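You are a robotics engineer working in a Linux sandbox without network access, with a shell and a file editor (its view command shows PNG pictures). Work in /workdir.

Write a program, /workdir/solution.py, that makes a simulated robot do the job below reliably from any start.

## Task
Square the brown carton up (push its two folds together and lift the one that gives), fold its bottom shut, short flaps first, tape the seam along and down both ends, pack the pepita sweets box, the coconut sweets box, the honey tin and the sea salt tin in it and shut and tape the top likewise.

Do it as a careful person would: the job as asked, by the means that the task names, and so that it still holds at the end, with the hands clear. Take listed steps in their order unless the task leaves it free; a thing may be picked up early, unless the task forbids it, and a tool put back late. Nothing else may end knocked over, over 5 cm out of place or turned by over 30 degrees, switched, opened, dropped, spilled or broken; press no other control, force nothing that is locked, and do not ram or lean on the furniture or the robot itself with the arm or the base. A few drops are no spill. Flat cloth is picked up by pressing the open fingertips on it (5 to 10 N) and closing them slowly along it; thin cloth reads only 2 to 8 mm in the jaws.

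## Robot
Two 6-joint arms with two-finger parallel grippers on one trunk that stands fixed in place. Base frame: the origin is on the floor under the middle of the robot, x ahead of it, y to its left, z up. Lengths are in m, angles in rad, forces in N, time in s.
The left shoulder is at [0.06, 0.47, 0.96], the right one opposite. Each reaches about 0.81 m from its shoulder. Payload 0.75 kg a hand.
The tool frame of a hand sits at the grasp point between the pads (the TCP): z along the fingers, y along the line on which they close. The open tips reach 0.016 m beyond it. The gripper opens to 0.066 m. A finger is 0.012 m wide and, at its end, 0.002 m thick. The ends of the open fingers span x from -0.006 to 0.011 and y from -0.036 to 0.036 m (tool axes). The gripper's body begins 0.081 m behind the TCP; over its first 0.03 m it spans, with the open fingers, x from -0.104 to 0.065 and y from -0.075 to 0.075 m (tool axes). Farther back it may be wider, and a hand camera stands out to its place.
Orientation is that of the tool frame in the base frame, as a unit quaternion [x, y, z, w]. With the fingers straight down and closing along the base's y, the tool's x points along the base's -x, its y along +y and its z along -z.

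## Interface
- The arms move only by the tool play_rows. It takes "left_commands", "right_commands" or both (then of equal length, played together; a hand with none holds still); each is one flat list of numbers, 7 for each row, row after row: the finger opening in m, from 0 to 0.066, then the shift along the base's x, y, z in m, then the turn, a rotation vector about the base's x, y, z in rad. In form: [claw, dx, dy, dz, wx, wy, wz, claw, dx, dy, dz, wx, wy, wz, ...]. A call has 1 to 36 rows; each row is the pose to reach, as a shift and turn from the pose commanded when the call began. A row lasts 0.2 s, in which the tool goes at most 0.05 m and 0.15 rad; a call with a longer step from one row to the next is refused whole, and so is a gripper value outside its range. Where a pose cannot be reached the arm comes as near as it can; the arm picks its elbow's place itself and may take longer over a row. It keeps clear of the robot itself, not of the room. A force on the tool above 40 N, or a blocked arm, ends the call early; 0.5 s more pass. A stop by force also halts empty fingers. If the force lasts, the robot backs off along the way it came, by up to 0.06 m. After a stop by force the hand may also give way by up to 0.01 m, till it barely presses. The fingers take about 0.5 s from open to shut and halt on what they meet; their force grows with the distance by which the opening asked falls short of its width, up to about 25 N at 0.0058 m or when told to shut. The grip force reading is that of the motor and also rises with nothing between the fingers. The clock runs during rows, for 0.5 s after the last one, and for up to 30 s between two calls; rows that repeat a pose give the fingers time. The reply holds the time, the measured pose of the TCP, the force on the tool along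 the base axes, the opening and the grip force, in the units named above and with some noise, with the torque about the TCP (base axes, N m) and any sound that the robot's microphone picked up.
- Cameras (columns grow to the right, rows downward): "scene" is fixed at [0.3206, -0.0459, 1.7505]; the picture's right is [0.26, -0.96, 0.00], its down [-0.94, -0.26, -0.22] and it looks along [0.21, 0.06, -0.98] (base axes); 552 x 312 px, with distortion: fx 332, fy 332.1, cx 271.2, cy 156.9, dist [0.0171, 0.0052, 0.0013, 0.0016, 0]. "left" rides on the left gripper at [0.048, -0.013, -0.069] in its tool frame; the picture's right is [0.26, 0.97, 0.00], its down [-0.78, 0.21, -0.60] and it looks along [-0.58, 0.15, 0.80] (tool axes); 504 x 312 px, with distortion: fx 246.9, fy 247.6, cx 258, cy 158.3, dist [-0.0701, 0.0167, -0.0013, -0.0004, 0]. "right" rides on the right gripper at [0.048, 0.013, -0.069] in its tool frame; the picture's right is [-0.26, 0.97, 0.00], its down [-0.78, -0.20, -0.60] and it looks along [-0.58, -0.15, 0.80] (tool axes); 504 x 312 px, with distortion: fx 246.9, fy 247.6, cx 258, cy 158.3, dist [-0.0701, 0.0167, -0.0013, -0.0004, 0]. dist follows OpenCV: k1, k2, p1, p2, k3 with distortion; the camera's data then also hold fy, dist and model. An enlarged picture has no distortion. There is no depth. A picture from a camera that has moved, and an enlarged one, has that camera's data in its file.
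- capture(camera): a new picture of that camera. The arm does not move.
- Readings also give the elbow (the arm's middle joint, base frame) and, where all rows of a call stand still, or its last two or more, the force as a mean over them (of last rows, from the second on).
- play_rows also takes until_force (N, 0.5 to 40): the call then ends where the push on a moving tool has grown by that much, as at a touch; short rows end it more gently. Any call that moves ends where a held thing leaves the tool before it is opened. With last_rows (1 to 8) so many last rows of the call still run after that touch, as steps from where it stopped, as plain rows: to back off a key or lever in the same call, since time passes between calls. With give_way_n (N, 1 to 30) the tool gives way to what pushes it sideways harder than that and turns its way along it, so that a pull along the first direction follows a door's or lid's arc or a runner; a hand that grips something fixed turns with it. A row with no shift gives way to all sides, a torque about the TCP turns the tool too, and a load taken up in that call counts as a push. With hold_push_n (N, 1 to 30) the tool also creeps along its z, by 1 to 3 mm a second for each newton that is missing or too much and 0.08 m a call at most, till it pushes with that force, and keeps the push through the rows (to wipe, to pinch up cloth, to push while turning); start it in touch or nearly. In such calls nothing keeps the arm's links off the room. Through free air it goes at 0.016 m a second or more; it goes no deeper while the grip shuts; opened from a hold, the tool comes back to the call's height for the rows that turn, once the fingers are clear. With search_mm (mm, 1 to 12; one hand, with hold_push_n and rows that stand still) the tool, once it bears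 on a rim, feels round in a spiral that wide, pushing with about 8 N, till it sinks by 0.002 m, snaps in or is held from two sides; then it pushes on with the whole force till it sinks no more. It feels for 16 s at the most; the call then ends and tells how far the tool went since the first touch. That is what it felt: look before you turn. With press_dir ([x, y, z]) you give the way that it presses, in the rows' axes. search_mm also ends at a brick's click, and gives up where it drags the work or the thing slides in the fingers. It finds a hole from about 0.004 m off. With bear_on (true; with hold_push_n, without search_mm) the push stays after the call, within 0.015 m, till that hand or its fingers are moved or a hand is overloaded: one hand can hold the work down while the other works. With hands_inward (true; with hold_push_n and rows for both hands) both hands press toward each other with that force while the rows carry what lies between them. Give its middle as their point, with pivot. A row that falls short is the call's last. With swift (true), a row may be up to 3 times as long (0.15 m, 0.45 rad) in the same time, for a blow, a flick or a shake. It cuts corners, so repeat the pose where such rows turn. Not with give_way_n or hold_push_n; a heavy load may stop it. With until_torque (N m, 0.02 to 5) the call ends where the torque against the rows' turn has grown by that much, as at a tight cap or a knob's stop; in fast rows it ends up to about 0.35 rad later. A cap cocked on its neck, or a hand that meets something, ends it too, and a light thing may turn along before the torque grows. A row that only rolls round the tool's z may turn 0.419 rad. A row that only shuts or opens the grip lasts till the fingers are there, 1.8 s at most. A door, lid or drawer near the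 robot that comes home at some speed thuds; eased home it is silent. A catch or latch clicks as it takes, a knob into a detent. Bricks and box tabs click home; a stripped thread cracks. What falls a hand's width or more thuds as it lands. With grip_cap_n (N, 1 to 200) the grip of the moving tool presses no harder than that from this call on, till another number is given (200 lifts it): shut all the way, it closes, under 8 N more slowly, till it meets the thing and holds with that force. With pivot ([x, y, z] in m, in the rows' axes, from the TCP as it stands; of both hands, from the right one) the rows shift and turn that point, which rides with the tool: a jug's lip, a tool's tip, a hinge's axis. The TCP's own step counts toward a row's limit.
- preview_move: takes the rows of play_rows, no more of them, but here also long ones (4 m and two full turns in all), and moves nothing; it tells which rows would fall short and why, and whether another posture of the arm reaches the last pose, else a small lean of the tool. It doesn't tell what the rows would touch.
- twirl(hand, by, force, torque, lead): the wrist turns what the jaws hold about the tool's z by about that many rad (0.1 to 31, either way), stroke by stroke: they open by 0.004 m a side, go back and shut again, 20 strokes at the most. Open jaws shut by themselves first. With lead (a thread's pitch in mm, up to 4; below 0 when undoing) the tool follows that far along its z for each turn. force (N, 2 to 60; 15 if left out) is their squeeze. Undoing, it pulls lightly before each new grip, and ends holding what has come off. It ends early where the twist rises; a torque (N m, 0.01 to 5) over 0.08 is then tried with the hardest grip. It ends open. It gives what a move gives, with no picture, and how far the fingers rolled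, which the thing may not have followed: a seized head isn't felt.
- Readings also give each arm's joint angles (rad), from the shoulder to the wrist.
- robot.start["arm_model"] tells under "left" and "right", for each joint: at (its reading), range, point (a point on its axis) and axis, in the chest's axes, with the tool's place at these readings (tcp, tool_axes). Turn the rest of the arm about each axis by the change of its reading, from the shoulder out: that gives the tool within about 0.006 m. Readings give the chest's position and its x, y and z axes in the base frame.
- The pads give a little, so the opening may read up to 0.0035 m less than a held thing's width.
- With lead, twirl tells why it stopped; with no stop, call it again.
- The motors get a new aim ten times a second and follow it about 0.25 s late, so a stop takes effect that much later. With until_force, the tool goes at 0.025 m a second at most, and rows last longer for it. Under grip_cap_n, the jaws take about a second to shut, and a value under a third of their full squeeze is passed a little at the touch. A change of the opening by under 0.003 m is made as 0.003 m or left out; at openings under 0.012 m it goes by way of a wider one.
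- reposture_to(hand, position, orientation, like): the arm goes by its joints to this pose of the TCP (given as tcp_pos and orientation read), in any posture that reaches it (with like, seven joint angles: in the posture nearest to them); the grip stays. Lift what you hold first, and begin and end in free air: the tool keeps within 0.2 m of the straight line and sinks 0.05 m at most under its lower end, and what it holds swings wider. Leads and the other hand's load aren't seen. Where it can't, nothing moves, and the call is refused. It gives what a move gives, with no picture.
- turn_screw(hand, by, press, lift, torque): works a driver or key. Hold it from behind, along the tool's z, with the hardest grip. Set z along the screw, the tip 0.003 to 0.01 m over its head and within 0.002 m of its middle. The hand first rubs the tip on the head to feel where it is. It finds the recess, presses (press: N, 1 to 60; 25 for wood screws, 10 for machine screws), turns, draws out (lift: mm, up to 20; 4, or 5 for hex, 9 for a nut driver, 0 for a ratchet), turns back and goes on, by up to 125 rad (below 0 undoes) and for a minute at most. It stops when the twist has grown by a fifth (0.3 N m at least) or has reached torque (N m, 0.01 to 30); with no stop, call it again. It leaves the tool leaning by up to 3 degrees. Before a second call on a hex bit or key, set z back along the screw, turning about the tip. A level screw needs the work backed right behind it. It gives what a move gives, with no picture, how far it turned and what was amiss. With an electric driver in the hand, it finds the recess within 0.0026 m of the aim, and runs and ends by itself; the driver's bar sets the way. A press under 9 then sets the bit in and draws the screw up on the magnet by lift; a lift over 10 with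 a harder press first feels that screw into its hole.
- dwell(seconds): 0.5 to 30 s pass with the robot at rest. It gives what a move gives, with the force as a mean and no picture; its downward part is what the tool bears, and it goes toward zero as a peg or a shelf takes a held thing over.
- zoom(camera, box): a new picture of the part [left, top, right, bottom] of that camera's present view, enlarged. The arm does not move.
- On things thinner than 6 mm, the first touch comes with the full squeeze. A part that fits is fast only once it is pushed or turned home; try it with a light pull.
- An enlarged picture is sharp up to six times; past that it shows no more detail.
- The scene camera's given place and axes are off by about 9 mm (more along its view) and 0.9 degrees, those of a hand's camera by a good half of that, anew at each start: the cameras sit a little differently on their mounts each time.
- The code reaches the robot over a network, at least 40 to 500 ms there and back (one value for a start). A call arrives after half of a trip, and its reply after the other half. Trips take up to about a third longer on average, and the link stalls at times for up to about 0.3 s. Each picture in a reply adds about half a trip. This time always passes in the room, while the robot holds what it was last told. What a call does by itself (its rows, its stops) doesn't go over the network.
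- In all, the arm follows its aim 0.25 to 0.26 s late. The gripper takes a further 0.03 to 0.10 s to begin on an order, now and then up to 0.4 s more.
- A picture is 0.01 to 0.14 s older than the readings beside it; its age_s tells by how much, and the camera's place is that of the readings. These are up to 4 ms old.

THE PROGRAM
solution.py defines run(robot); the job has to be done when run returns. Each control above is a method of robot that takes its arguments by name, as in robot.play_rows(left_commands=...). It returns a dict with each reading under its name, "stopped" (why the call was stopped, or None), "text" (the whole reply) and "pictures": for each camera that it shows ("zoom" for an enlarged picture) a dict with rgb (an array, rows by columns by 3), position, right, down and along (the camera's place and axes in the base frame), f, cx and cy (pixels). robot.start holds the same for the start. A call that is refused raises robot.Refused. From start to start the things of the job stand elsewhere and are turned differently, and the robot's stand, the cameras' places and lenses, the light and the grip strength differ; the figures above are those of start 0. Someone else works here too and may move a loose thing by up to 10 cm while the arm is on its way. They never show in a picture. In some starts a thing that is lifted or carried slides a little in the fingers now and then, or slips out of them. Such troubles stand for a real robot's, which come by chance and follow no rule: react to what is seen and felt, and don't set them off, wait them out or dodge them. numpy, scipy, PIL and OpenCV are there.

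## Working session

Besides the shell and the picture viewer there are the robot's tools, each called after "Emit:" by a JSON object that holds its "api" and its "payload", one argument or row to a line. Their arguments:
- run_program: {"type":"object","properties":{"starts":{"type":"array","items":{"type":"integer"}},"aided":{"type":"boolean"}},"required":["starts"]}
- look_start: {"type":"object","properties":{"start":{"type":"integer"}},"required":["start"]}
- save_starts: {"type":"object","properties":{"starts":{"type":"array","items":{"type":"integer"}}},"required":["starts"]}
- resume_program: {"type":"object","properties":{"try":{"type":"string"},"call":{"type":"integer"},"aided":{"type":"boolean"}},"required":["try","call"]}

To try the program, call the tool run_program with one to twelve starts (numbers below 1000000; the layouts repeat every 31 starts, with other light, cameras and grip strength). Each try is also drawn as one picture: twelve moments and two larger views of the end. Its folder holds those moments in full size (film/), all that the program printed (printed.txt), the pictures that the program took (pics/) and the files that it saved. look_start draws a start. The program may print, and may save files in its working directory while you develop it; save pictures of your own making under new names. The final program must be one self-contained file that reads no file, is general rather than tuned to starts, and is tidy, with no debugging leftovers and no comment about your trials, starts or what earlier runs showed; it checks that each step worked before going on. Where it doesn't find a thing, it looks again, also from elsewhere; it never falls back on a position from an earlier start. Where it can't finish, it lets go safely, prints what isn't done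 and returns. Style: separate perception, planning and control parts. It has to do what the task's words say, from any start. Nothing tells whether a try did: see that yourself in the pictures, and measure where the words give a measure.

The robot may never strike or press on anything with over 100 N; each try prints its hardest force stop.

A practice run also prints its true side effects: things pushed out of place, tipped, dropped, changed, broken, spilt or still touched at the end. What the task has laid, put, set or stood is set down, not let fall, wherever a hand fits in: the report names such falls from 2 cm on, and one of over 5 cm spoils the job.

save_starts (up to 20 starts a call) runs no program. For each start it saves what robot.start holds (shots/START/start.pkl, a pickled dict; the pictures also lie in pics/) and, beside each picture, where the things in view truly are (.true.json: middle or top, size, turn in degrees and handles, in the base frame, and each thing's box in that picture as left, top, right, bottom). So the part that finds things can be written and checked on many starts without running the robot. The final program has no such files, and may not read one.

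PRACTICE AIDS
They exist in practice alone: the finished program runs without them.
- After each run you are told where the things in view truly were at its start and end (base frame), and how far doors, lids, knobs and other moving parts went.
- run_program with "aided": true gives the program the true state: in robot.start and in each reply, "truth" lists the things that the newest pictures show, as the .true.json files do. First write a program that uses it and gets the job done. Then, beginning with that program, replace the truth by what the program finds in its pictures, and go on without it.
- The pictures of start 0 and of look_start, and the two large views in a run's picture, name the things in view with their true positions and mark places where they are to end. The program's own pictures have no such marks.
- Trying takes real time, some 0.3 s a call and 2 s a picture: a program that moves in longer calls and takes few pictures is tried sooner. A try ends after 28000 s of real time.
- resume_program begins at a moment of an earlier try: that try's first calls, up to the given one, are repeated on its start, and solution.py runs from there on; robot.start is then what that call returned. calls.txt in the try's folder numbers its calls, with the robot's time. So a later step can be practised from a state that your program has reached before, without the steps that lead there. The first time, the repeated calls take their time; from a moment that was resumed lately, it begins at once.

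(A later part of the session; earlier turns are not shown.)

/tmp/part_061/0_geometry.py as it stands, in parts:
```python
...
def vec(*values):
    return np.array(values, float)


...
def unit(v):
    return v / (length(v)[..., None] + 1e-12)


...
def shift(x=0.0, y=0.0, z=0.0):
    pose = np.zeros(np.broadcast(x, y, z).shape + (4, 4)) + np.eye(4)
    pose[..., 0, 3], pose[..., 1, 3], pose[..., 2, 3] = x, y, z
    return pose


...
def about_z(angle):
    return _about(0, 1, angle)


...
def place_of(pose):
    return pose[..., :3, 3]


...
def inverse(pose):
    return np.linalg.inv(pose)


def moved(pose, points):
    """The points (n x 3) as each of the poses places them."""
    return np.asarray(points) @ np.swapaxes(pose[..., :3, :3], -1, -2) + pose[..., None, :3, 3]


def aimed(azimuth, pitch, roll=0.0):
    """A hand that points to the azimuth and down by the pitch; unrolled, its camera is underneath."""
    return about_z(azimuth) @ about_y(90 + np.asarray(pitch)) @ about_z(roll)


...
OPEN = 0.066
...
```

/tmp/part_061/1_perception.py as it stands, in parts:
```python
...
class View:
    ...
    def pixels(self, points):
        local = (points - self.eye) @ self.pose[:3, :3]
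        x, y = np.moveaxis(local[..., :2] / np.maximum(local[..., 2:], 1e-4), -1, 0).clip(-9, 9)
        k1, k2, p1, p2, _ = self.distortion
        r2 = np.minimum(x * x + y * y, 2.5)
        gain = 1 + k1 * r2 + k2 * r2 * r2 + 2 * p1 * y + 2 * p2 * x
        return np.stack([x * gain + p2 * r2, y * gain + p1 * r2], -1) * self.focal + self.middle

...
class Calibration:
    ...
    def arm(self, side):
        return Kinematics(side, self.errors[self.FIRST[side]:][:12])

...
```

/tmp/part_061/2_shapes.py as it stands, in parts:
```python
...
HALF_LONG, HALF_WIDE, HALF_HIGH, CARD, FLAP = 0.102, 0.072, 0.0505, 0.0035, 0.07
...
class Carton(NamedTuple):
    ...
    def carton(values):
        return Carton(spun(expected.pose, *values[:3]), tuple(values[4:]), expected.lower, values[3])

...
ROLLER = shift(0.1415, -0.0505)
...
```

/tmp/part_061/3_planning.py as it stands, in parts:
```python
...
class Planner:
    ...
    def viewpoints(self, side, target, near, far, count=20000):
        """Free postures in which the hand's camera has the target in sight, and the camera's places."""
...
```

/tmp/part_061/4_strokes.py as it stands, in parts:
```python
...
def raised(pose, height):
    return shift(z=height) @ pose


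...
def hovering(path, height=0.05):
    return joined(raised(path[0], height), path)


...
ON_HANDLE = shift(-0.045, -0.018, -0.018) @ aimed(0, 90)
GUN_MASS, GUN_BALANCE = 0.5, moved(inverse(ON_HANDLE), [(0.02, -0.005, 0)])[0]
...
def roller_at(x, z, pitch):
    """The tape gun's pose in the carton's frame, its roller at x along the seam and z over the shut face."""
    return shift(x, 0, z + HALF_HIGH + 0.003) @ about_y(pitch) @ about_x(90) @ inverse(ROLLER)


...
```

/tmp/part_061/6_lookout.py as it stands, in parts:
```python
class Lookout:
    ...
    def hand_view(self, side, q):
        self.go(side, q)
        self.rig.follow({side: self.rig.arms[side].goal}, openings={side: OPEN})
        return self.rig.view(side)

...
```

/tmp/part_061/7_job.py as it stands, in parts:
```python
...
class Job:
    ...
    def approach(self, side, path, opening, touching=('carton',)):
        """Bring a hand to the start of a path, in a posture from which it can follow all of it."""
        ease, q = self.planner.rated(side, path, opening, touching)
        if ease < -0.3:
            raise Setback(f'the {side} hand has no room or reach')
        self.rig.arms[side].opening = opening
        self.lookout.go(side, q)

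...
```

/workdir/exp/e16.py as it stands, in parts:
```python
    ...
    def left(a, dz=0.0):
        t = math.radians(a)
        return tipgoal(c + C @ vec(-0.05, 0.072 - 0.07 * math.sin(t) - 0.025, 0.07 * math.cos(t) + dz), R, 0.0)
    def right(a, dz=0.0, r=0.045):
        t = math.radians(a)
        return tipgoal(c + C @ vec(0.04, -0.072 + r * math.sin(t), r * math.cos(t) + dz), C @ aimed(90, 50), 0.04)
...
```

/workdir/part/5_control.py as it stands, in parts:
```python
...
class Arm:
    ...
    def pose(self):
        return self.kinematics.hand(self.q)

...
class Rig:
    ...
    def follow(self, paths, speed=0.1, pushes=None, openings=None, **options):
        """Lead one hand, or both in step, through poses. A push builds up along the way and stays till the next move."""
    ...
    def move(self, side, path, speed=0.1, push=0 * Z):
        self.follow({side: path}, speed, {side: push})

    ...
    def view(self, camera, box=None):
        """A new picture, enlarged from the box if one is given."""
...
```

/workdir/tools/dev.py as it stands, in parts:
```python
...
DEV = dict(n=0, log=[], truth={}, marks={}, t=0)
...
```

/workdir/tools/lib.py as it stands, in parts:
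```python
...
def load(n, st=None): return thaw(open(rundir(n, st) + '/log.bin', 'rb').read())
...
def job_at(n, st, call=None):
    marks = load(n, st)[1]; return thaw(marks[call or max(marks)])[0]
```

View /tmp/a.png

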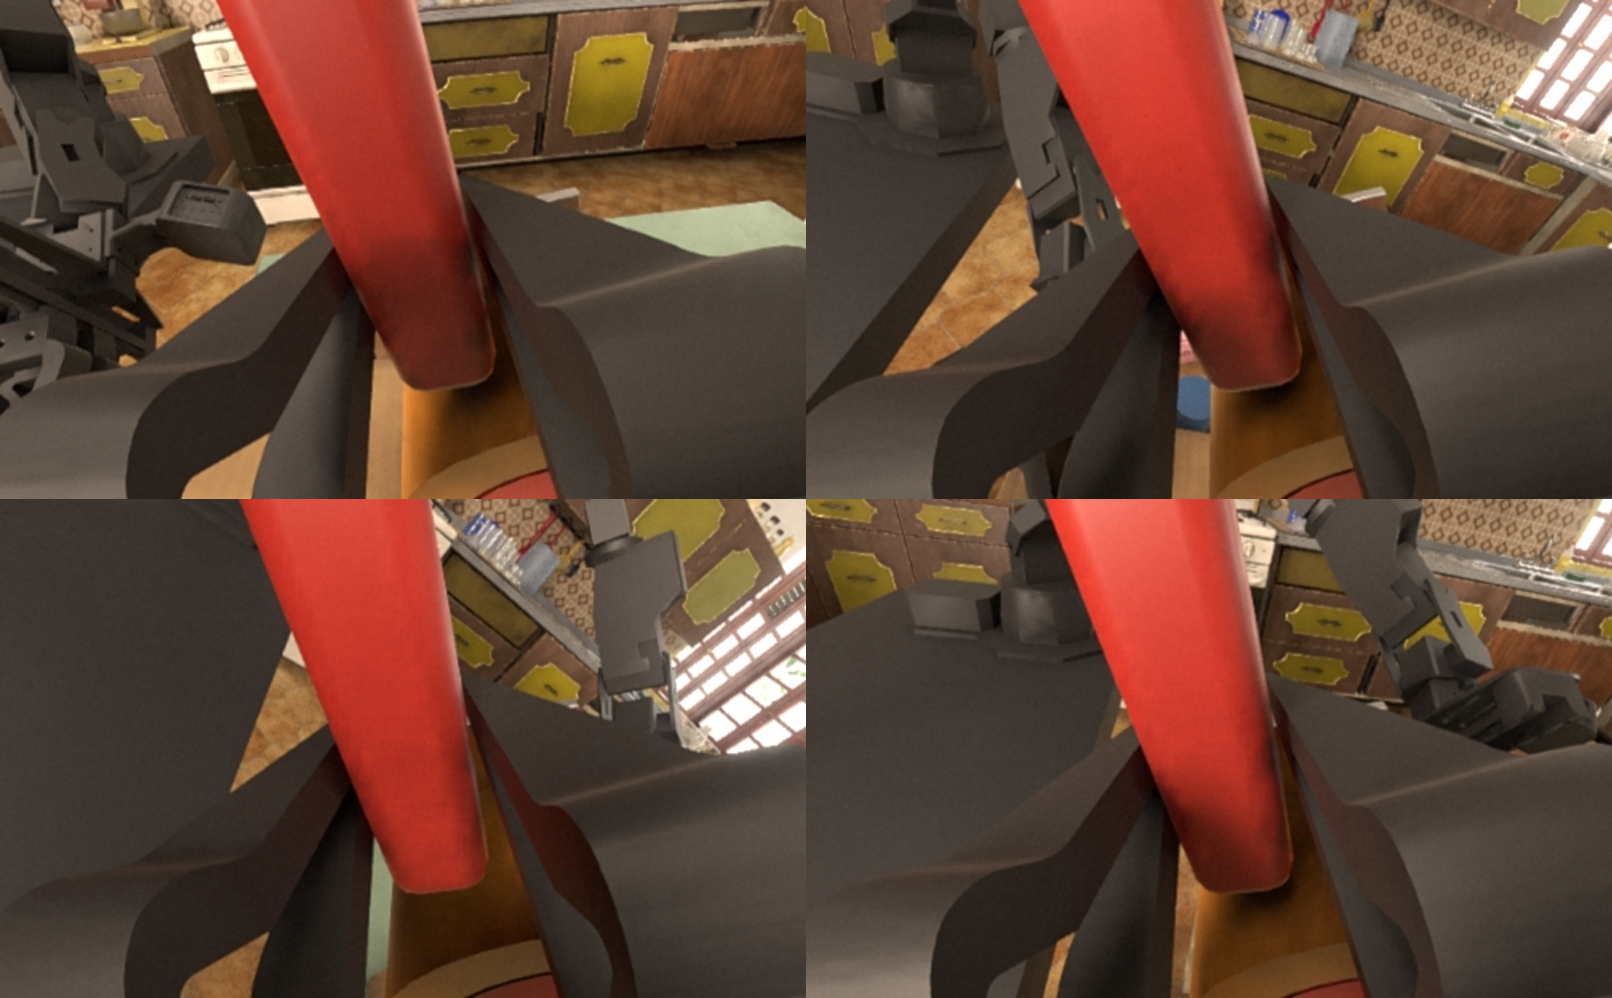

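```bash
cd /workdir
cat > exp/h3.py <<'E'

def main(job):
    self = job; pose = job.carton.pose; R = pose[:3, :3]
    self.right.contact = place_of(inverse(ON_HANDLE) @ ROLLER)
    def go(tag, places, px, pz, speed=0.04, down=14):
        self.rig.sounds = ''
        path = pose @ roller_at(*np.transpose(places)) @ ON_HANDLE
        self.rig.follow({'right': path, 'left': [self.left.goal] * len(path)}, speed, {'right': R @ vec(px, 0, pz), 'left': R @ vec(-0.6 * px, 0, -down)})
        g = inverse(pose) @ self.right.pose @ inverse(ON_HANDLE) @ ROLLER
        if tag: print(DEV['n'], tag, self.rig.sounds, self.right.force.round(), self.left.force.round()[0], (place_of(g) * 1e3 - [0, 0, 53]).round(), round(math.degrees(math.atan2(-g[2, 0], g[0, 0]))), self.right.width)
    for p, f in ((88, 5), (73, 5), (66, 5), (80, 11)):
        go('', [(0.14, -0.05, p)], 0, 0)
        go('', [(0.114, -0.05, p)], -3, 0)
        go('onto %d %d' % (p, f), [(0.114, -0.05, p)] * 2, -f, 0)
        u, v = self.lookout.rig.view('scene', (0, 0, 552, 312)).pixels(moved(pose, [(0.11, 0, 0.03)]))[0] if p == 88 else (u, v)
        self.rig.view('scene', (u - 46, v - 26, u + 46, v + 26))
        go('up', [(0.114, -0.02, p)], -f, 1)
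        go('off', [(0.15, -0.02, p)], 0, 0)
E
tools/mk exp/h3.py 61/5:303; grep -h "roller" runs/041_*/printed.txt | sed -n 5,14p | cut -c1-70,130-200
```

```text
202  roller [118. -13. -16.] aim [ 85. -12. -20.] pitch 74 axis [ 0.  .895] [86.3, 90.3] {'heard': 'rip'}
203  roller [146.   3.  -2.] aim [150. -12. -10.] pitch 81 axis [ 0.03.895] [86.3, 90.3] 
```

Emit:
{"api": "resume_program", "payload": {
  "try": "061_start5",
  "call": 303,
  "aided": true
}}

```text
start 5: the program ran to its end; ended at 483 s after 25 calls; force stops 0; side effects: pc carton back bottom is still touched; pc gun is still touched; pc carton front bottom is still touched; picture: runs/064_start5/film.png
truly, at the start (base frame, m): brown carton middle [0.459, -0.212, 0.732], turned -96.0 degrees; pepita sweets box middle [0.574, 0.115, 0.753], turned -171.0 degrees; brown carton inside top [0.414, -0.206, 0.803], turned -96.0 degrees; coconut sweets box middle [0.449, 0.184, 0.758], turned -163.0 degrees; honey tin middle [0.551, 0.208, 0.759], turned -167.0 degrees; sea salt tin middle [0.471, 0.09, 0.759], turned -167.0 degrees; brown carton left wall middle [0.462, -0.182, 0.738], turned to 2.0 degrees (shut 90.0, open 0.0); brown carton left bottom flap middle [0.38, -0.172, 0.738], turned to 0.0 degrees (shut 90.0, open 0.0); brown carton front bottom flap middle [0.373, -0.202, 0.732], turned to 0.0 degrees (shut 90.0, open 0.0); brown carton left top flap middle [0.544, -0.191, 0.738], turned to 0.0 degrees (shut 90.0, open 0.0); brown carton front top flap middle [0.544, -0.221, 0.732], turned to 0.0 degrees (shut 90.0, open 0.0); brown carton back wall middle [0.443, -0.351, 0.741], turned to 178.0 degrees (shut 90.0, open 0.0); brown carton back bottom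 flap middle [0.357, -0.341, 0.741], turned to 0.0 degrees (shut 90.0, open 0.0); brown carton back top flap middle [0.529, -0.36, 0.741], turned to 0.0 degrees (shut 90.0, open 0.0); parts board middle [0.514, 0.15, 0.734], turned -167.0 degrees; red tape gun middle [0.492, -0.574, 0.759], turned -2.0 degrees
truly, at the end (base frame, m): brown carton middle [0.435, -0.014, 0.851], turned 176.0 degrees; pepita sweets box middle [0.574, 0.115, 0.753], turned -171.0 degrees; brown carton inside top [0.43, -0.085, 0.896], turned 176.0 degrees; coconut sweets box middle [0.449, 0.184, 0.758], turned -163.0 degrees; honey tin middle [0.551, 0.208, 0.759], turned -167.0 degrees; sea salt tin middle [0.471, 0.09, 0.759], turned -167.0 degrees; brown carton right bottom flap middle [0.361, -0.082, 0.897], turned to 92.4 degrees (shut 90.0, open 0.0); brown carton back bottom flap middle [0.422, -0.121, 0.902], turned to 90.3 degrees (shut 90.0, open 0.0); brown carton front bottom flap middle [0.433, -0.049, 0.903], turned to 89.3 degrees (shut 90.0, open 0.0); brown carton right wall middle [0.326, -0.078, 0.851], turned to 87.6 degrees (shut 90.0, open 0.0); red tape gun middle [0.607, -0.102, 1.027], turned 4.0 degrees; brown carton back wall middle [0.42, -0.157, 0.851], turned to 92.4 degrees (shut 90.0, open 0.0); brown carton left bottom flap middle [0.493, -0.088, 0.898], turned to 90.0 degrees (shut 90.0, open 0.0); brown carton right top flap middle [0.326, -0.078, 0.769], turned to -0.0 degrees (shut 90.0, open 0.0); brown carton left wall middle [0.529, -0.092, 0.851], turned to 87.6 degrees (shut 90.0, open 0.0); brown carton back top flap middle [0.42, -0.157, 0.765], turned to -0.2 degrees (shut 90.0, open 0.0)
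truly, parts that move: brown carton left wall turns from 90 (shut) to 0 (open) degrees: 2 at the start, 2 to 87.6 on the way, 87.6 at the end; brown carton left bottom flap turns from 90 (shut) to 0 (open) degrees: 0 at the start, 0 to 90 on the way, 90 at the end; brown carton front bottom flap turns from 90 (shut) to 0 (open) degrees: 0 at the start, 0 to 89.4 on the way, 89.3 at the end; brown carton left top flap turns from 90 (shut) to 0 (open) degrees: 0 at the start, 0 to 0 on the way, 0 at the end; brown carton front top flap turns from 90 (shut) to 0 (open) degrees: 0 at the start, 0 to 0 on the way, 0 at the end; brown carton back wall turns from 90 (shut) to 0 (open) degrees: 178 at the start, 92.4 to 178 on the way, 92.4 at the end; brown carton back bottom flap turns from 90 (shut) to 0 (open) degrees: 0 at the start, 0 to 90.3 on the way, 90.3 at the end; brown carton back top flap turns from 90 (shut) to 0 (open) degrees: 0 at the start, -0.6 to 0.5 on the way, -0.2 at the end
306 onto 88 5  [ 5. -1. -5.] -5.0 [113.   1. -56.] 88 0.0217
309 up  [ 4. -0. -6.] -5.0 [113.   2. -27.] 88 0.0217
310 off  [-5.  0. -5.] 1.0 [150.   0. -17.] 88 0.0217
313 onto 73 5  [ 9. -0. -6.] -4.0 [116.   1. -54.] 73 0.0217
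315 up  [ 4.  0. -6.] -3.0 [111.   4. -27.] 73 0.0217
316 off  [-4. -1. -3.] 3.0 [148.  -1. -18.] 73 0.0217
319 onto 66 5  [ 8.  1. -4.] -4.0 [120.  -3. -52.] 65 0.0217
321 up  [ 4. -0. -5.] -4.0 [111.   3. -25.] 66 0.0217
322 off  [-3. -2. -5.] 2.0 [149.  -1. -20.] 66 0.0217
325 onto 80 11  [ 9.  1. -5.] -5.0 [103.   9. -57.] 80 0.0221
327 up rip [ 6. -1. -6.] -5.0 [ 99.  14. -27.] 81 0.0223
328 off  [-4. -2. -4.] 2.0 [151.  -1. -17.] 80 0.0217
calls 328 t 483.4
```

```bash
cd /workdir
cat > /tmp/t.py <<'E'
import sys; sys.path.insert(0,'/workdir/tools')
from lib import *
for n,lo,hi in ((64,304,328),(61,303,323)):
    pose=job_at(n,5,303 if n==61 else None).carton.pose
    for e in load(n,5)[0]:
        if lo<=e['n']<=hi and 'right_ft_torque' in e and e['name']=='play_rows':
            R=pose[:3,:3]; g=inverse(pose)@e['arms']['right'][1]@inverse(ON_HANDLE)@ROLLER
            T={t['name']:t for t in e['truth']}
            print(e['n'],(R.T@e['right_wrist_force']).round(1),(R.T@e['right_ft_torque']).round(2),(R.T@e['arms']['right'][2]).round(),(place_of(g)*1e3-[0,0,53]).round(),'L',(place_of(inverse(pose)@e['arms']['left'][1])*1e3).round(),e.get('heard',''),e['right_grip_force'],(moved(inverse(e['arms']['right'][1]),[T['red tape gun']['centre']])[0]*1e3).round() if 'red tape gun' in T else '')
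E
python3 /tmp/t.py; python3 -c "
import cv2,numpy as np,glob
a=[cv2.imread(f) for f in sorted(glob.glob('runs/064_start5/pics/*.png'))[1:]]
cv2.imwrite('/tmp/a.png',np.vstack([np.hstack(a[:2]),np.hstack(a[2:])]))"
```

```text
304 [-1.1 -0.8 -3.9] [0.04 0.09 0.02] [0. 0. 0.] [140.  -0. -49.] L [-59. -17.  55.]  33.0 [-50.  17. -15.]
305 [ 7.5  1.9 -5.1] [ 0.02 -0.44 -0.03] [-3.  0.  0.] [115.   1. -56.] L [-59. -17.  55.]  32.9 [-51.  17. -15.]
306 [ 4.9 -0.3 -4.9] [-0.01 -0.59 -0.03] [-5.  0.  0.] [113.   1. -56.] L [-59. -17.  55.]  33.0 [-49.  18. -15.]
309 [ 3.6 -0.2 -6.1] [ 0.04 -0.57  0.  ] [-5.  0.  1.] [113.   2. -27.] L [-59. -17.  55.]  33.2 [-50.  18. -15.]
310 [-5.  -0.4 -4.9] [ 0.    0.09 -0.02] [0. 0. 0.] [150.   0. -17.] L [-59. -17.  55.]  32.9 [-50.  18. -15.]
311 [ 4.9  1.6 -5.2] [-0.02  0.16 -0.01] [0. 0. 0.] [139.  -0. -58.] L [-59. -17.  55.]  32.9 [-50.  18. -15.]
312 [ 7.9  2.3 -4.9] [ 0.12 -0.51 -0.08] [-3.  0.  0.] [117.   2. -54.] L [-59. -17.  55.]  32.9 [-50.  18. -15.]
313 [ 9.4  0.7 -6. ] [ 0.02 -0.63 -0.08] [-5.  0.  0.] [116.   1. -54.] L [-59. -17.  55.]  32.6 [-50.  18. -14.]
315 [ 3.9  0.5 -5.7] [ 0.01 -0.34 -0.09] [-5.  0.  1.] [111.   4. -27.] L [-59. -17.  55.]  33.0 [-50.  18. -14.]
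316 [-4.1 -1.1 -3.3] [ 0.    0.19 -0.08] [0. 0. 0.] [148.  -1. -18.] L [-60. -16.  55.]  33.2 [-51.  18. -15.]
317 [ 2.7  1.5 -5.6] [-0.08  0.23  0.01] [0. 0. 0.] [138.   0. -56.] L [-59. -16.  55.]  32.6 [-51.  17. -16.]
318 [ 8.8  1.9 -4.9] [ 0.14 -0.59 -0.11] [-3.  0.  0.] [121.  -2. -53.] L [-59. -17.  55.]  33.0 [-50.  18. -14.]
319 [ 7.8  1.3 -3.8] [ 0.1  -0.7  -0.15] [-5.  0.  0.] [120.  -3. -52.] L [-59. -17.  55.]  33.2 [-50.  18. -14.]
321 [ 4.1  0.1 -5.4] [-0.01 -0.32 -0.09] [-5.  0.  1.] [111.   3. -25.] L [-59. -16.  54.]  33.0 [-50.  18. -14.]
322 [-3.2 -2.1 -4.7] [ 0.02  0.2  -0.05] [0. 0. 0.] [149.  -1. -20.] L [-59. -16.  54.]  32.8 [-50.  18. -14.]
323 [-3.7 -1.5 -4.4] [-0.03  0.12 -0.03] [0. 0. 0.] [139.   0. -48.] L [-59. -16.  55.]  32.7 [-51.  19. -15.]
324 [ 5.9  2.  -5.4] [ 0.03 -0.55 -0.04] [-3.  0.  0.] [112.   3. -55.] L [-59. -16.  55.]  33.3 [-50.  18. -14.]
325 [ 8.6  1.9 -5. ] [-0.02 -0.78 -0.22] [-11.   0.   0.] [103.   9. -57.] L [-58. -16.  55.]  33.4 [-50.  20. -14.]
327 [ 5.9 -0.4 -5.9] [-0.   -0.79 -0.07] [-11.   0.   1.] [ 99.  14. -27.] L [-55. -14.  55.] rip 33.0 [-49.  20. -14.]
328 [-3.8 -2.7 -4.3] [0.04 0.1  0.04] [0. 0. 0.] [151.  -1. -17.] L [-55. -14.  55.]  33.2 [-52.  18. -13.]
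303 [-2.3 -1.7 -3.1] [0.05 0.14 0.02] [0. 0. 0.] [138.  -0. -60.] L [-59. -17.  55.]  32.9 [-50.  17. -16.]
304 [ 6.8  1.1 -5.4] [ 0.04 -0.48  0.01] [-4.  0.  0.] [114.   1. -65.] L [-59. -17.  55.]  33.1 [-49.  17. -15.]
306 [ 3.8 -0.9 -6.1] [-0.04 -0.42 -0.01] [-4.  0.  2.] [113.   3.   0.] L [-59. -17.  55.]  32.9 [-50.  17. -16.]
307 [ 3.3  2.  -1.4] [-0.    0.04  0.05] [-2.  0.  0.] [86.  7. 18.] L [-59. -17.  55.]  33.7 [-49.  18. -15.]
308 [3.3 1.1 3.3] [ 0.01 -0.26  0.05] [-2.  0. -6.] [80.  4. 16.] L [-59. -17.  55.] rip 33.3 [-49.  18. -15.]
309 [2.  0.9 3.2] [-0.04 -0.45  0.01] [-2.  0. -7.] [31.  5. 16.] L [-59. -17.  55.] rip, rip 33.0 [-49.  17. -16.]
311 [2.2 0.9 3.9] [-0.05 -0.47  0.03] [-2.  0. -7.] [30.  5. 16.] L [-58. -16.  93.]  33.0 [-50.  18. -15.]
312 [1.1 2.  2.6] [ 0.01 -0.43  0.03] [-2.  0. -7.] [30.  5. 16.] L [-22.  46.  74.]  33.0 [-49.  17. -15.]
313 [2.3 0.6 2.2] [ 0.01 -0.47  0.05] [-2.  0. -7.] [30.  5. 16.] L [-21.  44.  73.]  32.4 [-49.  17. -15.]
314 [2.  0.4 3. ] [-0.04 -0.49  0.05] [-2.  0. -7.] [30.  5. 15.] L [-20.  45.  73.]  32.7 [-49.  18. -15.]
315 [1.7 1.2 3.3] [-0.05 -0.43 -0.03] [-2.  0. -7.] [30.  5. 15.] L [-18.  47.  72.]  33.5 [-49.  18. -15.]
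316 [2.8 0.8 3.1] [-0.02 -0.38  0.03] [-2.  0. -7.] [30.  5. 15.] L [-18.  48.  55.]  33.4 [-49.  18. -15.]
317 [1.7 1.3 2.1] [ 0.08 -0.32  0.03] [-2.  0. -7.] [29.  5. 15.] L [-19.  48.  55.]  32.9 [-49.  18. -15.]
318 [0.9 1.3 0.5] [-0.   -0.4   0.04] [-2.  0. -6.] [-103.    4.   13.] L [-18.  49.  55.] rip, rip, rip, rip 32.5 [-49.  18. -16.]
320 [ 0.3  0.3 -2.4] [-0.06  0.28 -0.02] [ 0.  0. -2.] [-122.    0.  -15.] L [-18.  49.  55.]  32.7 [-49.  18. -16.]
321 [-5.3 -1.4 -2.9] [ 0.02  0.87 -0.03] [ 4. -0. -2.] [-116.   -2.  -26.] L [-18.  49.  55.] rip 33.0 [-50.  15. -16.]
322 [-3.2 -0.2 -2. ] [-0.06  0.71 -0.03] [ 4. -0. -2.] [-112.   -3.  -66.] L [-18.  49.  55.]  32.7 [-50.  14. -17.]
```

View /tmp/a.png

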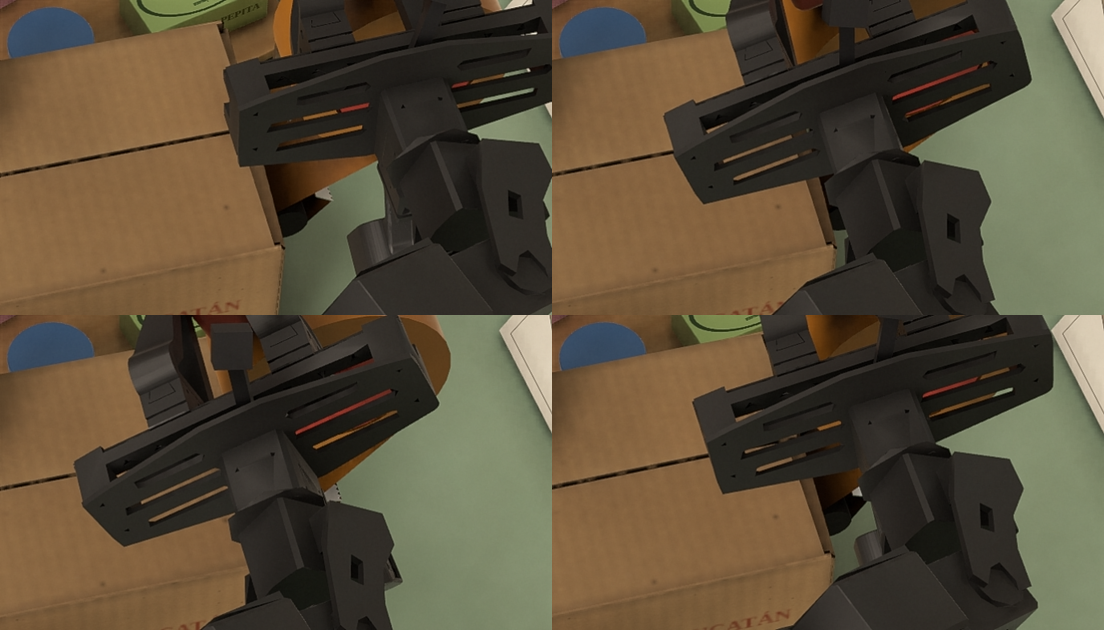

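```bash
cd /workdir; sed -i 's/((64,304,328),(61,303,323))/((63,304,329),(61,323,326))/' /tmp/t.py; sed -i "s/e\['right_grip_force'\]/e['right_grip_width']/" /tmp/t.py; python3 /tmp/t.py | grep -v "^31[2-8]"; sed -n 212,235p part/2_shapes.py; grep -n "JOINT_GIVE\|JOINT_DRAG" part/0_geometry.py
```

```text
304 [ 7.   1.6 -4.9] [ 0.03 -0.51  0.06] [-4.  0.  0.] [113.   2. -61.] L [-59. -17.  55.]  0.0217 [-49.  18. -15.]
305 [ 7.   0.4 -4.4] [-0.12 -0.78 -0.09] [-8.  0.  0.] [110.   4. -61.] L [-59. -17.  54.]  0.0217 [-50.  18. -15.]
306 [ 3.9 -0.1 -6.4] [ 0.03 -0.5   0.02] [-7.  0.  2.] [109.   5. -40.] L [-59. -17.  54.]  0.0218 [-49.  18. -16.]
307 [ 4.2 -0.  -5.5] [ 0.02 -0.52 -0.02] [-7.  0.  2.] [110.   5. -20.] L [-58. -16.  54.]  0.0218 [-50.  19. -15.]
308 [ 2.  -0.2 -5.8] [-0.02 -0.12 -0.01] [-5.  0.  2.] [109.   7.  -2.] L [-58. -17.  55.]  0.0218 [-50.  19. -15.]
309 [ 8.   1.6 -3.2] [ 0.07 -0.8  -0.05] [-2.  0. -3.] [101.  -7.   8.] L [-58. -16.  55.] rip 0.0219 [-49.  19. -15.]
310 [ 7.9  1.5 -1.7] [ 0.07 -0.87  0.03] [-2.  0. -7.] [92. -9.  5.] L [-58. -16.  55.]  0.0226 [-49.  21. -14.]
311 [2.7 1.3 0.4] [ 0.08 -0.22  0.07] [-2.  0. -7.] [25.  3.  6.] L [-59. -17.  55.] rip 0.0235 [-48.  24. -15.]
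319 [ 0.3  1.1 -2.5] [ 0.05 -0.07  0.04] [-2.  0. -7.] [-107.    1.    2.] L [-21.  46.  54.] rip, snap 0.0229 [-51.  22. -14.]
320 [-0.1  0.8  3.1] [-0.06 -0.71  0.08] [ 0.  0. -2.] [-115.    6.    1.] L [-22.  46.  54.] rip 0.0227 [-49.  22. -15.]
321 [-1.1 -0.6  4.8] [-0.11 -0.92  0.06] [ 6. -0. -2.] [-96.  -1.   0.] L [-21.  46.  55.] rip 0.0228 [-50.  23. -15.]
322 [-1.2 -0.8  6.9] [-0.23 -1.12 -0.02] [ 6. -0. -2.] [-93.   0. -15.] L [-22.  46.  55.]  0.0244 [-46.  27. -15.]
323 [-1.5  0.4  6.7] [-0.12 -1.36 -0.01] [ 6. -0. -2.] [-92.   2. -34.] L [-22.  46.  55.]  0.0263 [-42.  31. -14.]
324 [-1.6  0.1  6.1] [-0.03 -1.42  0.02] [ 5. -0. -2.] [-90.   7. -25.] L [-22.  46.  55.] rip 0.0264 [-41.  32. -15.]
325 [-1.6 -1.9 11. ] [-0.28 -1.63 -0.32] [ 5. -0. -2.] [-87.   9. -17.] L [-22.  46.  55.] rip 0.0264 [-42.  31. -15.]
326 [-3.5 -1.  15.5] [-0.27 -1.82 -0.21] [ 5. -0. -2.] [-89.  12. -17.] L [-21.  46.  55.]  0.0277 [-40.  34. -15.]
327 [-3.2 -2.  18.5] [-0.26 -1.81 -0.25] [ 5. -0. -2.] [-89.  14. -12.] L [-21.  46.  55.]  0.0281 [-39.  33. -15.]
328 [ 3.  -1.6 12.9] [-0.12 -2.   -0.16] [0. 0. 0.] [-122.   14.  -22.] L [-22.  45.  55.]  0.0285 [-38.  34. -14.]
329 [ 0.8 -0.  -6.1] [0.01 0.24 0.04] [0. 0. 0.] [-147.   -0.   47.] L [-22.  45.  55.] snap 0.0221 [-54.  14. -14.]
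324 [-7.3 -0.1  1.2] [ 0.    0.71 -0.05] [ 4. -0. -2.] [-128.    7.  -57.] L [-12.  53.  55.]  0.0221 [-50.  15. -19.]
326 [ 0.3  0.4 -6. ] [0.06 0.21 0.03] [0. 0. 0.] [-143.   -0.   46.] L [-12.  53.  55.] snap 0.0221 [-50.  14. -18.]
FLAT_CARTON = [(block(HALF_HIGH + FLAP, FLAT_WIDTH / 2, 0, 0.0075, 'card'),
                about_x(-0.9) @ shift(y=-FLAT_WIDTH / 2))]

# The tape gun's frame lies in its middle plane, with x along the handle and z along the roller.
GUN_HALF_THICK, ROLLER_RADIUS = 0.029, 0.012
ROLLER = shift(0.1415, -0.0505)
TAPE_GUN = [(cylinder(0.036, 0.02, 0.026, 'red'), shift(0.038, 0.0095)),
            (block(0.0645, 0.0115, -0.0115, 0.0115, 'red'), shift(-0.0875, -0.018)),
            (cylinder(ROLLER_RADIUS, -0.026, 0.026, 'black'), ROLLER),
            (cylinder(0.053, -0.024, 0.024, 'tape'), shift(0.038, 0.0095))]

BOARD_HEIGHT = 0.008
BOARD = [(block(0.105, 0.1, 0, BOARD_HEIGHT, 'card'), np.eye(4))]
GOODS = {'pepita sweets box': block(0.0425, 0.024, 0, 0.03, 'lime'),
         'coconut sweets box': block(0.0375, 0.025, 0, 0.04, 'pink'),
         'honey tin': cylinder(0.027, 0, 0.042, 'yellow'),
         'sea salt tin': cylinder(0.027, 0, 0.042, 'blue')}


def yaws_of(name):
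    return [0] if name.endswith('tin') else range(0, 180, 15)


NOMINAL_TABLE_Z = 0.73
124:JOINT_GIVE = vec(14, 2.6, 2.85, 12.4, 7.3, 10) * 1e-3      # rad per N m
125:JOINT_DRAG = vec(5, 10.3, 7, 3.2, 2.5, 5) * 1e-3           # rad by which friction holds a joint back
```

```bash
cd /workdir
cat > exp/gunlib.py <<'E'

def gunner(self):
    pose = self.carton.pose; R = pose[:3, :3]
    self.right.contact = place_of(inverse(ON_HANDLE) @ ROLLER)
    def go(tag, places, px, pz, speed=0.04, down=14, y=0):
        self.rig.sounds = ''
        path = pose @ shift(y=y) @ roller_at(*np.transpose(places)) @ ON_HANDLE
        self.rig.follow({'right': path, 'left': [self.left.goal] * len(path)}, speed, {'right': R @ vec(px, 0, pz), 'left': R @ vec(-0.3 * px, 0, -down)})
        g = inverse(pose) @ self.right.pose @ inverse(ON_HANDLE) @ ROLLER
        if tag or self.rig.sounds: print(tag, px, pz, self.rig.sounds, self.right.force.round()[::2], 'M%.2f' % (R.T @ DEV['log'][-1]['right_ft_torque'])[1], (place_of(g) * 1e3 - [0, 0, 53]).round(), round(math.degrees(math.atan2(-g[2, 0], g[0, 0]))), self.right.width)
    def look():
        u, v = self.rig.view('scene', (0, 0, 552, 312)).pixels(moved(pose, [(0, 0, 0.05)]))[0]
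        self.rig.view('scene', (u - 92, v - 52, u + 92, v + 52))
    return go, look
E
cat exp/gunlib.py - > exp/h3.py <<'E'

def main(job):
    go, look = gunner(job)
    go('', [(0.14, 0.04, 70), (0.095, 0.03, 40)], 0, 0)
    go('free', [(0.09, 0.025, 40)], 0, 0)
    x = 0.09
    for f in (0, 1, 2, 3, 4, 5, 6):
        go('', [(x, 0.014, 40)], 0, -f); x -= 0.012
        go('roll', [(x, 0.014, 40)], 0, -f, 0.01)
    for z in (0.03, 0.045, 0.06, 0.075, 0.09): go('lift', [(x, z, 40)], 0, 0)
    go('', [(0.09, 0.05, 40)], 0, 0, 0.1, y=-0.13); look()
    x = 0.09
    go('', [(x, 0.03, 40)], 0, 0, 0.1, y=-0.045)
    for f, d in ((7, 0.015), (3, 0.03), (1.5, 0.03), (0, 0.03)):
        go('', [(x, 0.014, 40)], 0, -f, y=-0.045); x -= d
        go('roll', [(x, 0.014, 40)], 0, -f, 0.01, y=-0.045)
    for z in (0.03, 0.045, 0.06, 0.09): go('lift', [(x, z, 40)], 0, 0, y=-0.045)
    go('', [(0.09, 0.08, 40)], 0, 0, 0.1, y=-0.14); look()
E
tools/mk exp/h3.py 61/5:303
```

```text
(no output)
```

Emit:
{"api": "resume_program", "payload": {
  "try": "061_start5",
  "call": 303,
  "aided": true
}}

```text
start 5: the program ran to its end; ended at 512 s after 40 calls; force stops 0; side effects: pc carton back bottom is still touched; pc gun is still touched; picture: runs/065_start5/film.png
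truly, at the start (base frame, m): brown carton middle [0.459, -0.212, 0.732], turned -96.0 degrees; pepita sweets box middle [0.574, 0.115, 0.753], turned -171.0 degrees; brown carton inside top [0.414, -0.206, 0.803], turned -96.0 degrees; coconut sweets box middle [0.449, 0.184, 0.758], turned -163.0 degrees; honey tin middle [0.551, 0.208, 0.759], turned -167.0 degrees; sea salt tin middle [0.471, 0.09, 0.759], turned -167.0 degrees; brown carton left wall middle [0.462, -0.182, 0.738], turned to 2.0 degrees (shut 90.0, open 0.0); brown carton left bottom flap middle [0.38, -0.172, 0.738], turned to 0.0 degrees (shut 90.0, open 0.0); brown carton front bottom flap middle [0.373, -0.202, 0.732], turned to 0.0 degrees (shut 90.0, open 0.0); brown carton left top flap middle [0.544, -0.191, 0.738], turned to 0.0 degrees (shut 90.0, open 0.0); brown carton front top flap middle [0.544, -0.221, 0.732], turned to 0.0 degrees (shut 90.0, open 0.0); brown carton back wall middle [0.443, -0.351, 0.741], turned to 178.0 degrees (shut 90.0, open 0.0); brown carton back bottom flap middle [0.357, -0.341, 0.741], turned to 0.0 degrees (shut 90.0, open 0.0); brown carton back top flap middle [0.529, -0.36, 0.741], turned to 0.0 degrees (shut 90.0, open 0.0); parts board middle [0.514, 0.15, 0.734], turned -167.0 degrees; red tape gun middle [0.492, -0.574, 0.759], turned -2.0 degrees
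truly, at the end (base frame, m): pepita sweets box middle [0.574, 0.115, 0.753], turned -171.0 degrees; coconut sweets box middle [0.449, 0.184, 0.758], turned -163.0 degrees; honey tin middle [0.551, 0.208, 0.759], turned -167.0 degrees; sea salt tin middle [0.471, 0.09, 0.759], turned -167.0 degrees; brown carton right bottom flap middle [0.363, -0.084, 0.897], turned to 92.3 degrees (shut 90.0, open 0.0); brown carton back bottom flap middle [0.423, -0.124, 0.902], turned to 90.4 degrees (shut 90.0, open 0.0); brown carton right wall middle [0.328, -0.079, 0.851], turned to 87.2 degrees (shut 90.0, open 0.0); red tape gun middle [0.434, -0.227, 1.108], turned -4.0 degrees; brown carton front bottom flap middle [0.436, -0.053, 0.902], turned to 90.2 degrees (shut 90.0, open 0.0); brown carton back wall middle [0.419, -0.16, 0.851], turned to 92.8 degrees (shut 90.0, open 0.0); brown carton left bottom flap middle [0.495, -0.093, 0.898], turned to 90.0 degrees (shut 90.0, open 0.0); brown carton right top flap middle [0.328, -0.079, 0.769], turned to -0.0 degrees (shut 90.0, open 0.0); brown carton back top flap middle [0.419, -0.159, 0.765], turned to 0.5 degrees (shut 90.0, open 0.0); brown carton left wall middle [0.531, -0.098, 0.851], turned to 87.2 degrees (shut 90.0, open 0.0); brown carton left top flap middle [0.531, -0.098, 0.769], turned to 0.0 degrees (shut 90.0, open 0.0); parts board middle [0.514, 0.15, 0.734], turned -167.0 degrees
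truly, parts that move: brown carton left wall turns from 90 (shut) to 0 (open) degrees: 2 at the start, 2 to 87.2 on the way, 87.2 at the end; brown carton left bottom flap turns from 90 (shut) to 0 (open) degrees: 0 at the start, 0 to 90 on the way, 90 at the end; brown carton front bottom flap turns from 90 (shut) to 0 (open) degrees: 0 at the start, 0 to 90.3 on the way, 90.2 at the end; brown carton left top flap turns from 90 (shut) to 0 (open) degrees: 0 at the start, 0 to 0 on the way, 0 at the end; brown carton front top flap turns from 90 (shut) to 0 (open) degrees: 0 at the start, 0 to 0 on the way, 0 at the end; brown carton back wall turns from 90 (shut) to 0 (open) degrees: 178 at the start, 92.8 to 178 on the way, 92.8 at the end; brown carton back bottom flap turns from 90 (shut) to 0 (open) degrees: 0 at the start, 0 to 90.4 on the way, 90.4 at the end; brown carton back top flap turns from 90 (shut) to 0 (open) degrees: 0 at the start, 0 to 0.5 on the way, 0.5 at the end
free 0 0  [ 2. -5.] M0.30 [90. -1. 20.] 41 0.0217
roll 0 0  [ 3. -3.] M-0.03 [81.  1. 17.] 40 0.0217
roll 0 -1  [ 2. -2.] M-0.09 [68. -0. 16.] 40 0.0217
roll 0 -2  [ 3. -2.] M-0.08 [57.  1. 17.] 40 0.0217
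 0 -3 rip [ 2. -1.] M-0.23 [56.  0. 15.] 40 0.0217
roll 0 -3  [ 2. -2.] M-0.15 [45. -0. 16.] 40 0.0217
 0 -4 rip [ 3. -0.] M-0.25 [45.  0. 16.] 40 0.0217
roll 0 -4  [ 2. -1.] M-0.27 [32. -0. 17.] 40 0.0217
 0 -5 rip [ 1. -0.] M-0.40 [32. -0. 16.] 39 0.0217
roll 0 -5  [ 3. -1.] M-0.31 [21.  0. 16.] 40 0.0217
roll 0 -6 rip [ 3. -1.] M-0.36 [13. -4. 16.] 40 0.0217
lift 0 0  [-1. -5.] M0.25 [ 4. -1. 25.] 41 0.0217
lift 0 0  [ 0. -6.] M0.29 [ 4. -1. 40.] 41 0.0217
lift 0 0  [ 0. -6.] M0.25 [ 5. -2. 55.] 41 0.0217
lift 0 0  [-0. -6.] M0.26 [ 5. -1. 69.] 41 0.0217
lift 0 0  [ 1. -5.] M0.25 [ 4. -1. 85.] 41 0.0217
 0 0 snap [-2. -4.] M0.36 [  90. -132.   49.] 40 0.0217
roll 0 -7  [3. 0.] M-0.40 [ 78. -46.  14.] 40 0.0217
roll 0 -3  [ 3. -3.] M-0.02 [ 47. -46.  14.] 40 0.0217
roll 0 -1.5  [ 2. -3.] M0.08 [ 16. -45.  15.] 40 0.0217
roll 0 0  [ 2. -5.] M0.24 [-14. -44.  15.] 40 0.0217
lift 0 0  [ 0. -5.] M0.27 [-17. -44.  27.] 40 0.0217
lift 0 0  [-1. -6.] M0.28 [-17. -45.  43.] 40 0.0217
lift 0 0  [-0. -6.] M0.32 [-17. -43.  56.] 41 0.0217
lift 0 0  [ 0. -6.] M0.24 [-17. -45.  86.] 40 0.0217
calls 343 t 511.9
```

```bash
cd /workdir
python3 -c "
import cv2,numpy as np,glob
a=[cv2.resize(cv2.imread(f),None,fx=1.5,fy=1.5,interpolation=cv2.INTER_CUBIC) for f in sorted(glob.glob('runs/065_start5/pics/*.png'))[1::2]]
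cv2.imwrite('/tmp/a.png',np.hstack(a))"
```

```text
(no output)
```

View /tmp/a.png

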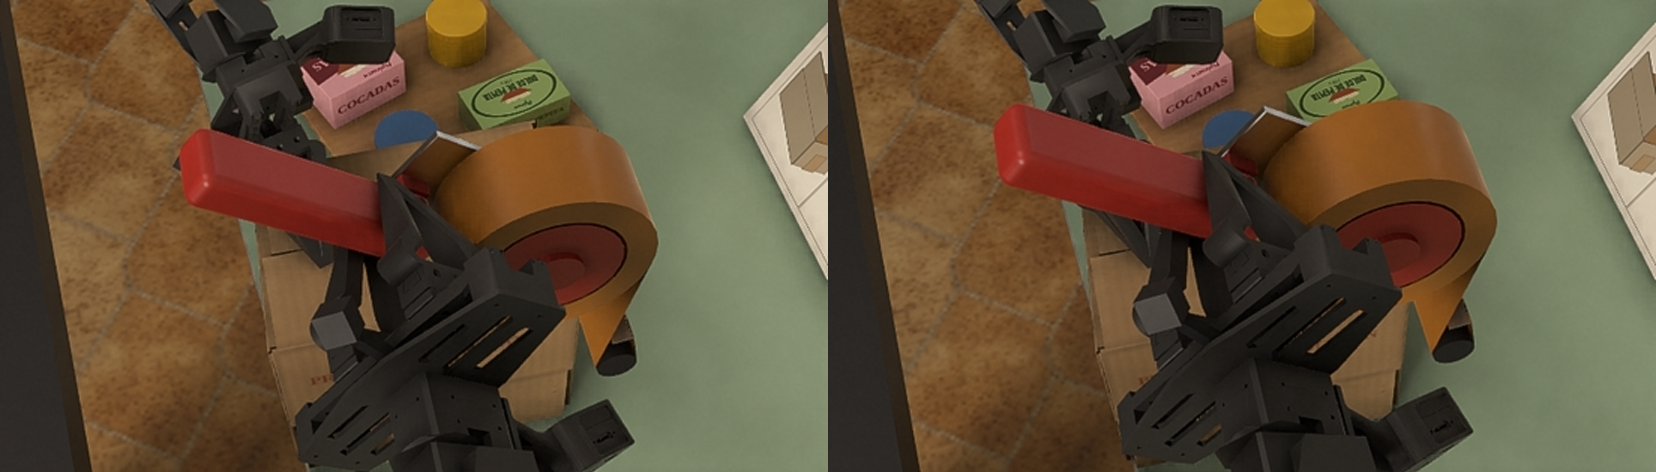

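```bash
cd /workdir; cat > /tmp/t2.py <<'E'
import sys; sys.path.insert(0,'/workdir/tools')
from lib import *
for d in sorted(glob.glob('runs/0[45]*')):
    n,st=int(d[5:8]),int(d.split('start')[1])
    if n not in (47,48,49,50,57): continue
    try: L=load(n,st)[0]
    except Exception as e: continue
    g=[(e['right_grip_force'],e['right_grip_width']) for e in L if 'right_grip_force' in e and 0.018<e['right_grip_width']<0.026 and e['right_grip_force']>10]
    print(n,st,np.median(g,0) if g else None)
E
python3 /tmp/t2.py; cat tools/fine.py
```

```text
47 3 [32.95    0.0216]
48 3 [33.      0.0216]
49 18 [27.3     0.0217]
49 2 [32.65    0.0218]
49 3 [33.2     0.0217]
49 9 [23.3     0.0217]
50 18 [27.1     0.0217]
50 2 [32.75    0.0218]
50 3 [33.      0.0216]
57 18 [27.2     0.0217]
57 3 [33.35    0.0216]
57 5 [32.8     0.0217]
exec(open('/workdir/tools/world.py').read())
import functools
def _box(x,y,b,s=4):
    g=[np.linspace(lo,hi,int((hi-lo)/s)+2) for lo,hi in (x,y,b)]; P=np.stack(np.meshgrid(*g,indexing='ij'),-1); m=np.ones(P.shape[:3],bool); m[1:-1,1:-1,1:-1]=0; return P[m]
@functools.lru_cache(None)
def hand_parts(w,side):
    w*=1e3; m=13 if side=='right' else -13
    f=lambda bs:np.array([(x-2*min(b/68,1),s*(w/2+y),b) for s in(-1,1) for b in bs for y in (.087*b,min(1+.445*b,26)) for x in np.linspace(-1,1,3+b//6)*min(5+.34*b,28)])
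    poly=np.array([(-37,124),(-106,108),(-118,136),(-72,158),(-37,151),(-37,124)])
    D=dict(tip=f(range(0,15,3)),finger=f(range(15,88,3)),rail=_box((-40,6),(-75,75),(87,115)),stick=np.vstack([_box((34,60),(m-15,m+15),(74,98)),_box((44,58),(m-15,m+15),(64,74)),_box((6,34),(m-6,m+6),(88,100))]),
        block=np.array([(p[0],y,p[1]) for a,b in zip(poly,poly[1:]) for p in np.linspace(a,b,18) for y in np.linspace(-24,24,9)]),body=_box((-35,20),(-25,25),(115,216),5))
    return {k:v*[1e-3,1e-3,-1e-3] for k,v in D.items()}
def dist(P,shape):
    out=np.full(P.shape[:-1],9.)
    for s,p in shape:
        L=moved(inverse(p@at(s.corners.mean(0))),P.reshape(-1,3)).reshape(P.shape); b=np.abs(L)-np.ptp(s.corners,axis=0)/2
        out=np.minimum(out,length(np.maximum(b,0))+np.minimum(b.max(-1),0))
    return out
def gap(path,w,side,shape,skip=('tip',)):
    return min((round(1e3*dist(moved(joined(path),v),shape).min()),k) for k,v in hand_parts(w,side).items() if k not in skip)
def cloud(pose,w,side): return moved(joined(pose),np.vstack(list(hand_parts(w,side).values()))).reshape(-1,3)
def apart(a,b):
    from scipy.spatial import cKDTree
    return round(1e3*cKDTree(a).query(b[::3])[0].min())
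```

```bash
cd /workdir
cat > exp/h3.py <<'E'

def main(job):
    self = job; pose = job.carton.pose; R = pose[:3, :3]; arm = self.right
    arm.contact = place_of(inverse(ON_HANDLE) @ ROLLER); S = dict(tw=0.0, down=19)
    def force(n):
        h = arm.pose[:3, :3]; M = h[:, 2] @ DEV['log'][-1]['right_ft_torque'] - np.cross(GUN_BALANCE, h.T @ (-9.81 * GUN_MASS * Z))[2]
        lever = np.cross(arm.contact, h.T @ R @ -n)[2]
        return M / lever, lever
    def to(place, push=0 * Z, speed=0.04):
        self.rig.follow({'right': pose @ roller_at(*place) @ ON_HANDLE @ about_z(S['tw']), 'left': self.left.goal}, speed, {'right': R @ push, 'left': R @ vec(-0.4 * push[0], 0, -S['down'])})
    def show(tag):
        g = inverse(pose) @ arm.pose @ about_z(-S['tw']) @ inverse(ON_HANDLE) @ ROLLER; T = DEV['truth']
        print(tag, self.rig.sounds, 'tw%.1f' % S['tw'], (place_of(g) * 1e3 - [0, 0, 53]).round().astype(int), arm.width, round(self.left.force[2]), T['brown carton']['centre'][:2], round(max(abs(t['now']) for n, t in T.items() if 'top flap' in n))); self.rig.sounds = ''
    def free(*places):
        S['tw'] = 0.0
        for p in places: to(p, speed=0.06)
        show('free %.1f' % force(X)[0])
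    def roll(places, n, F):
        for p in places:
            fs = []
            for _ in range(5):
                to(p, F * n); f, lever = force(n); fs.append(round(float(f), 1))
                if f > F - 0.3 or 'snap' in self.rig.sounds: break
                S['tw'] -= np.sign(lever) * min(1 + 1.5 * (F - f), 4)
            show(fs)
    free((0.135, -0.055, 82))
    roll([(0.113, z, 82) for z in (-0.055, -0.045, -0.03, -0.012, 0.004)], -X, 5.5)
    S['down'] = 14
    free((0.116, 0.004, 82), (0.113, 0.026, 76), (0.098, 0.026, 44))
    roll([(x, 0.013, 44) for x in (0.096, 0.085, 0.05, 0.015)], -Z, 7)
    self.rig.move('left', raised(self.left.goal, 0.04))
    hold = pose @ hovering([shift(0, 0.04, HALF_HIGH + 0.003) @ aimed(-75, 45, -90) @ shift(y=OPEN / 2)], 0.02)
    self.approach('left', hold, OPEN); self.rig.move('left', hold[1], 0.05); S['down'] = 10
    roll([(x, 0.013, 42) for x in (-0.02, -0.06, -0.102)], -Z, 7)
    S['down'] = 15
    free((-0.128, 0.014, 36), (-0.128, -0.006, 34))
    roll([(-0.113, z, 34) for z in (-0.006, -0.016, -0.036, -0.058)], X, 5.5)
    roll([(-0.114, -0.058, 50), (-0.117, -0.058, 58), (-0.12, -0.056, 65)], X, 5.5)
    free((-0.14, -0.058, 60), (-0.14, 0.05, 55))
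    self.rig.move('left', raised(self.left.goal, 0.06))
    self.rig.move('right', pose @ shift(y=-0.15) @ roller_at(-0.04, 0.05, 62) @ ON_HANDLE)
    for sx in (1, -1):
        t = moved(pose, [(0.104 * sx, 0, 0.02)])[0]
        q, eyes = self.planner.viewpoints('left', t, 0.15, 0.45, 200000)
        s = unit(eyes - t) @ (R[:, 0] * sx)
        self.lookout.hand_view('left', q[s.argmax()])
E
tools/mk exp/h3.py 61/5:303
```

```text
(no output)
```

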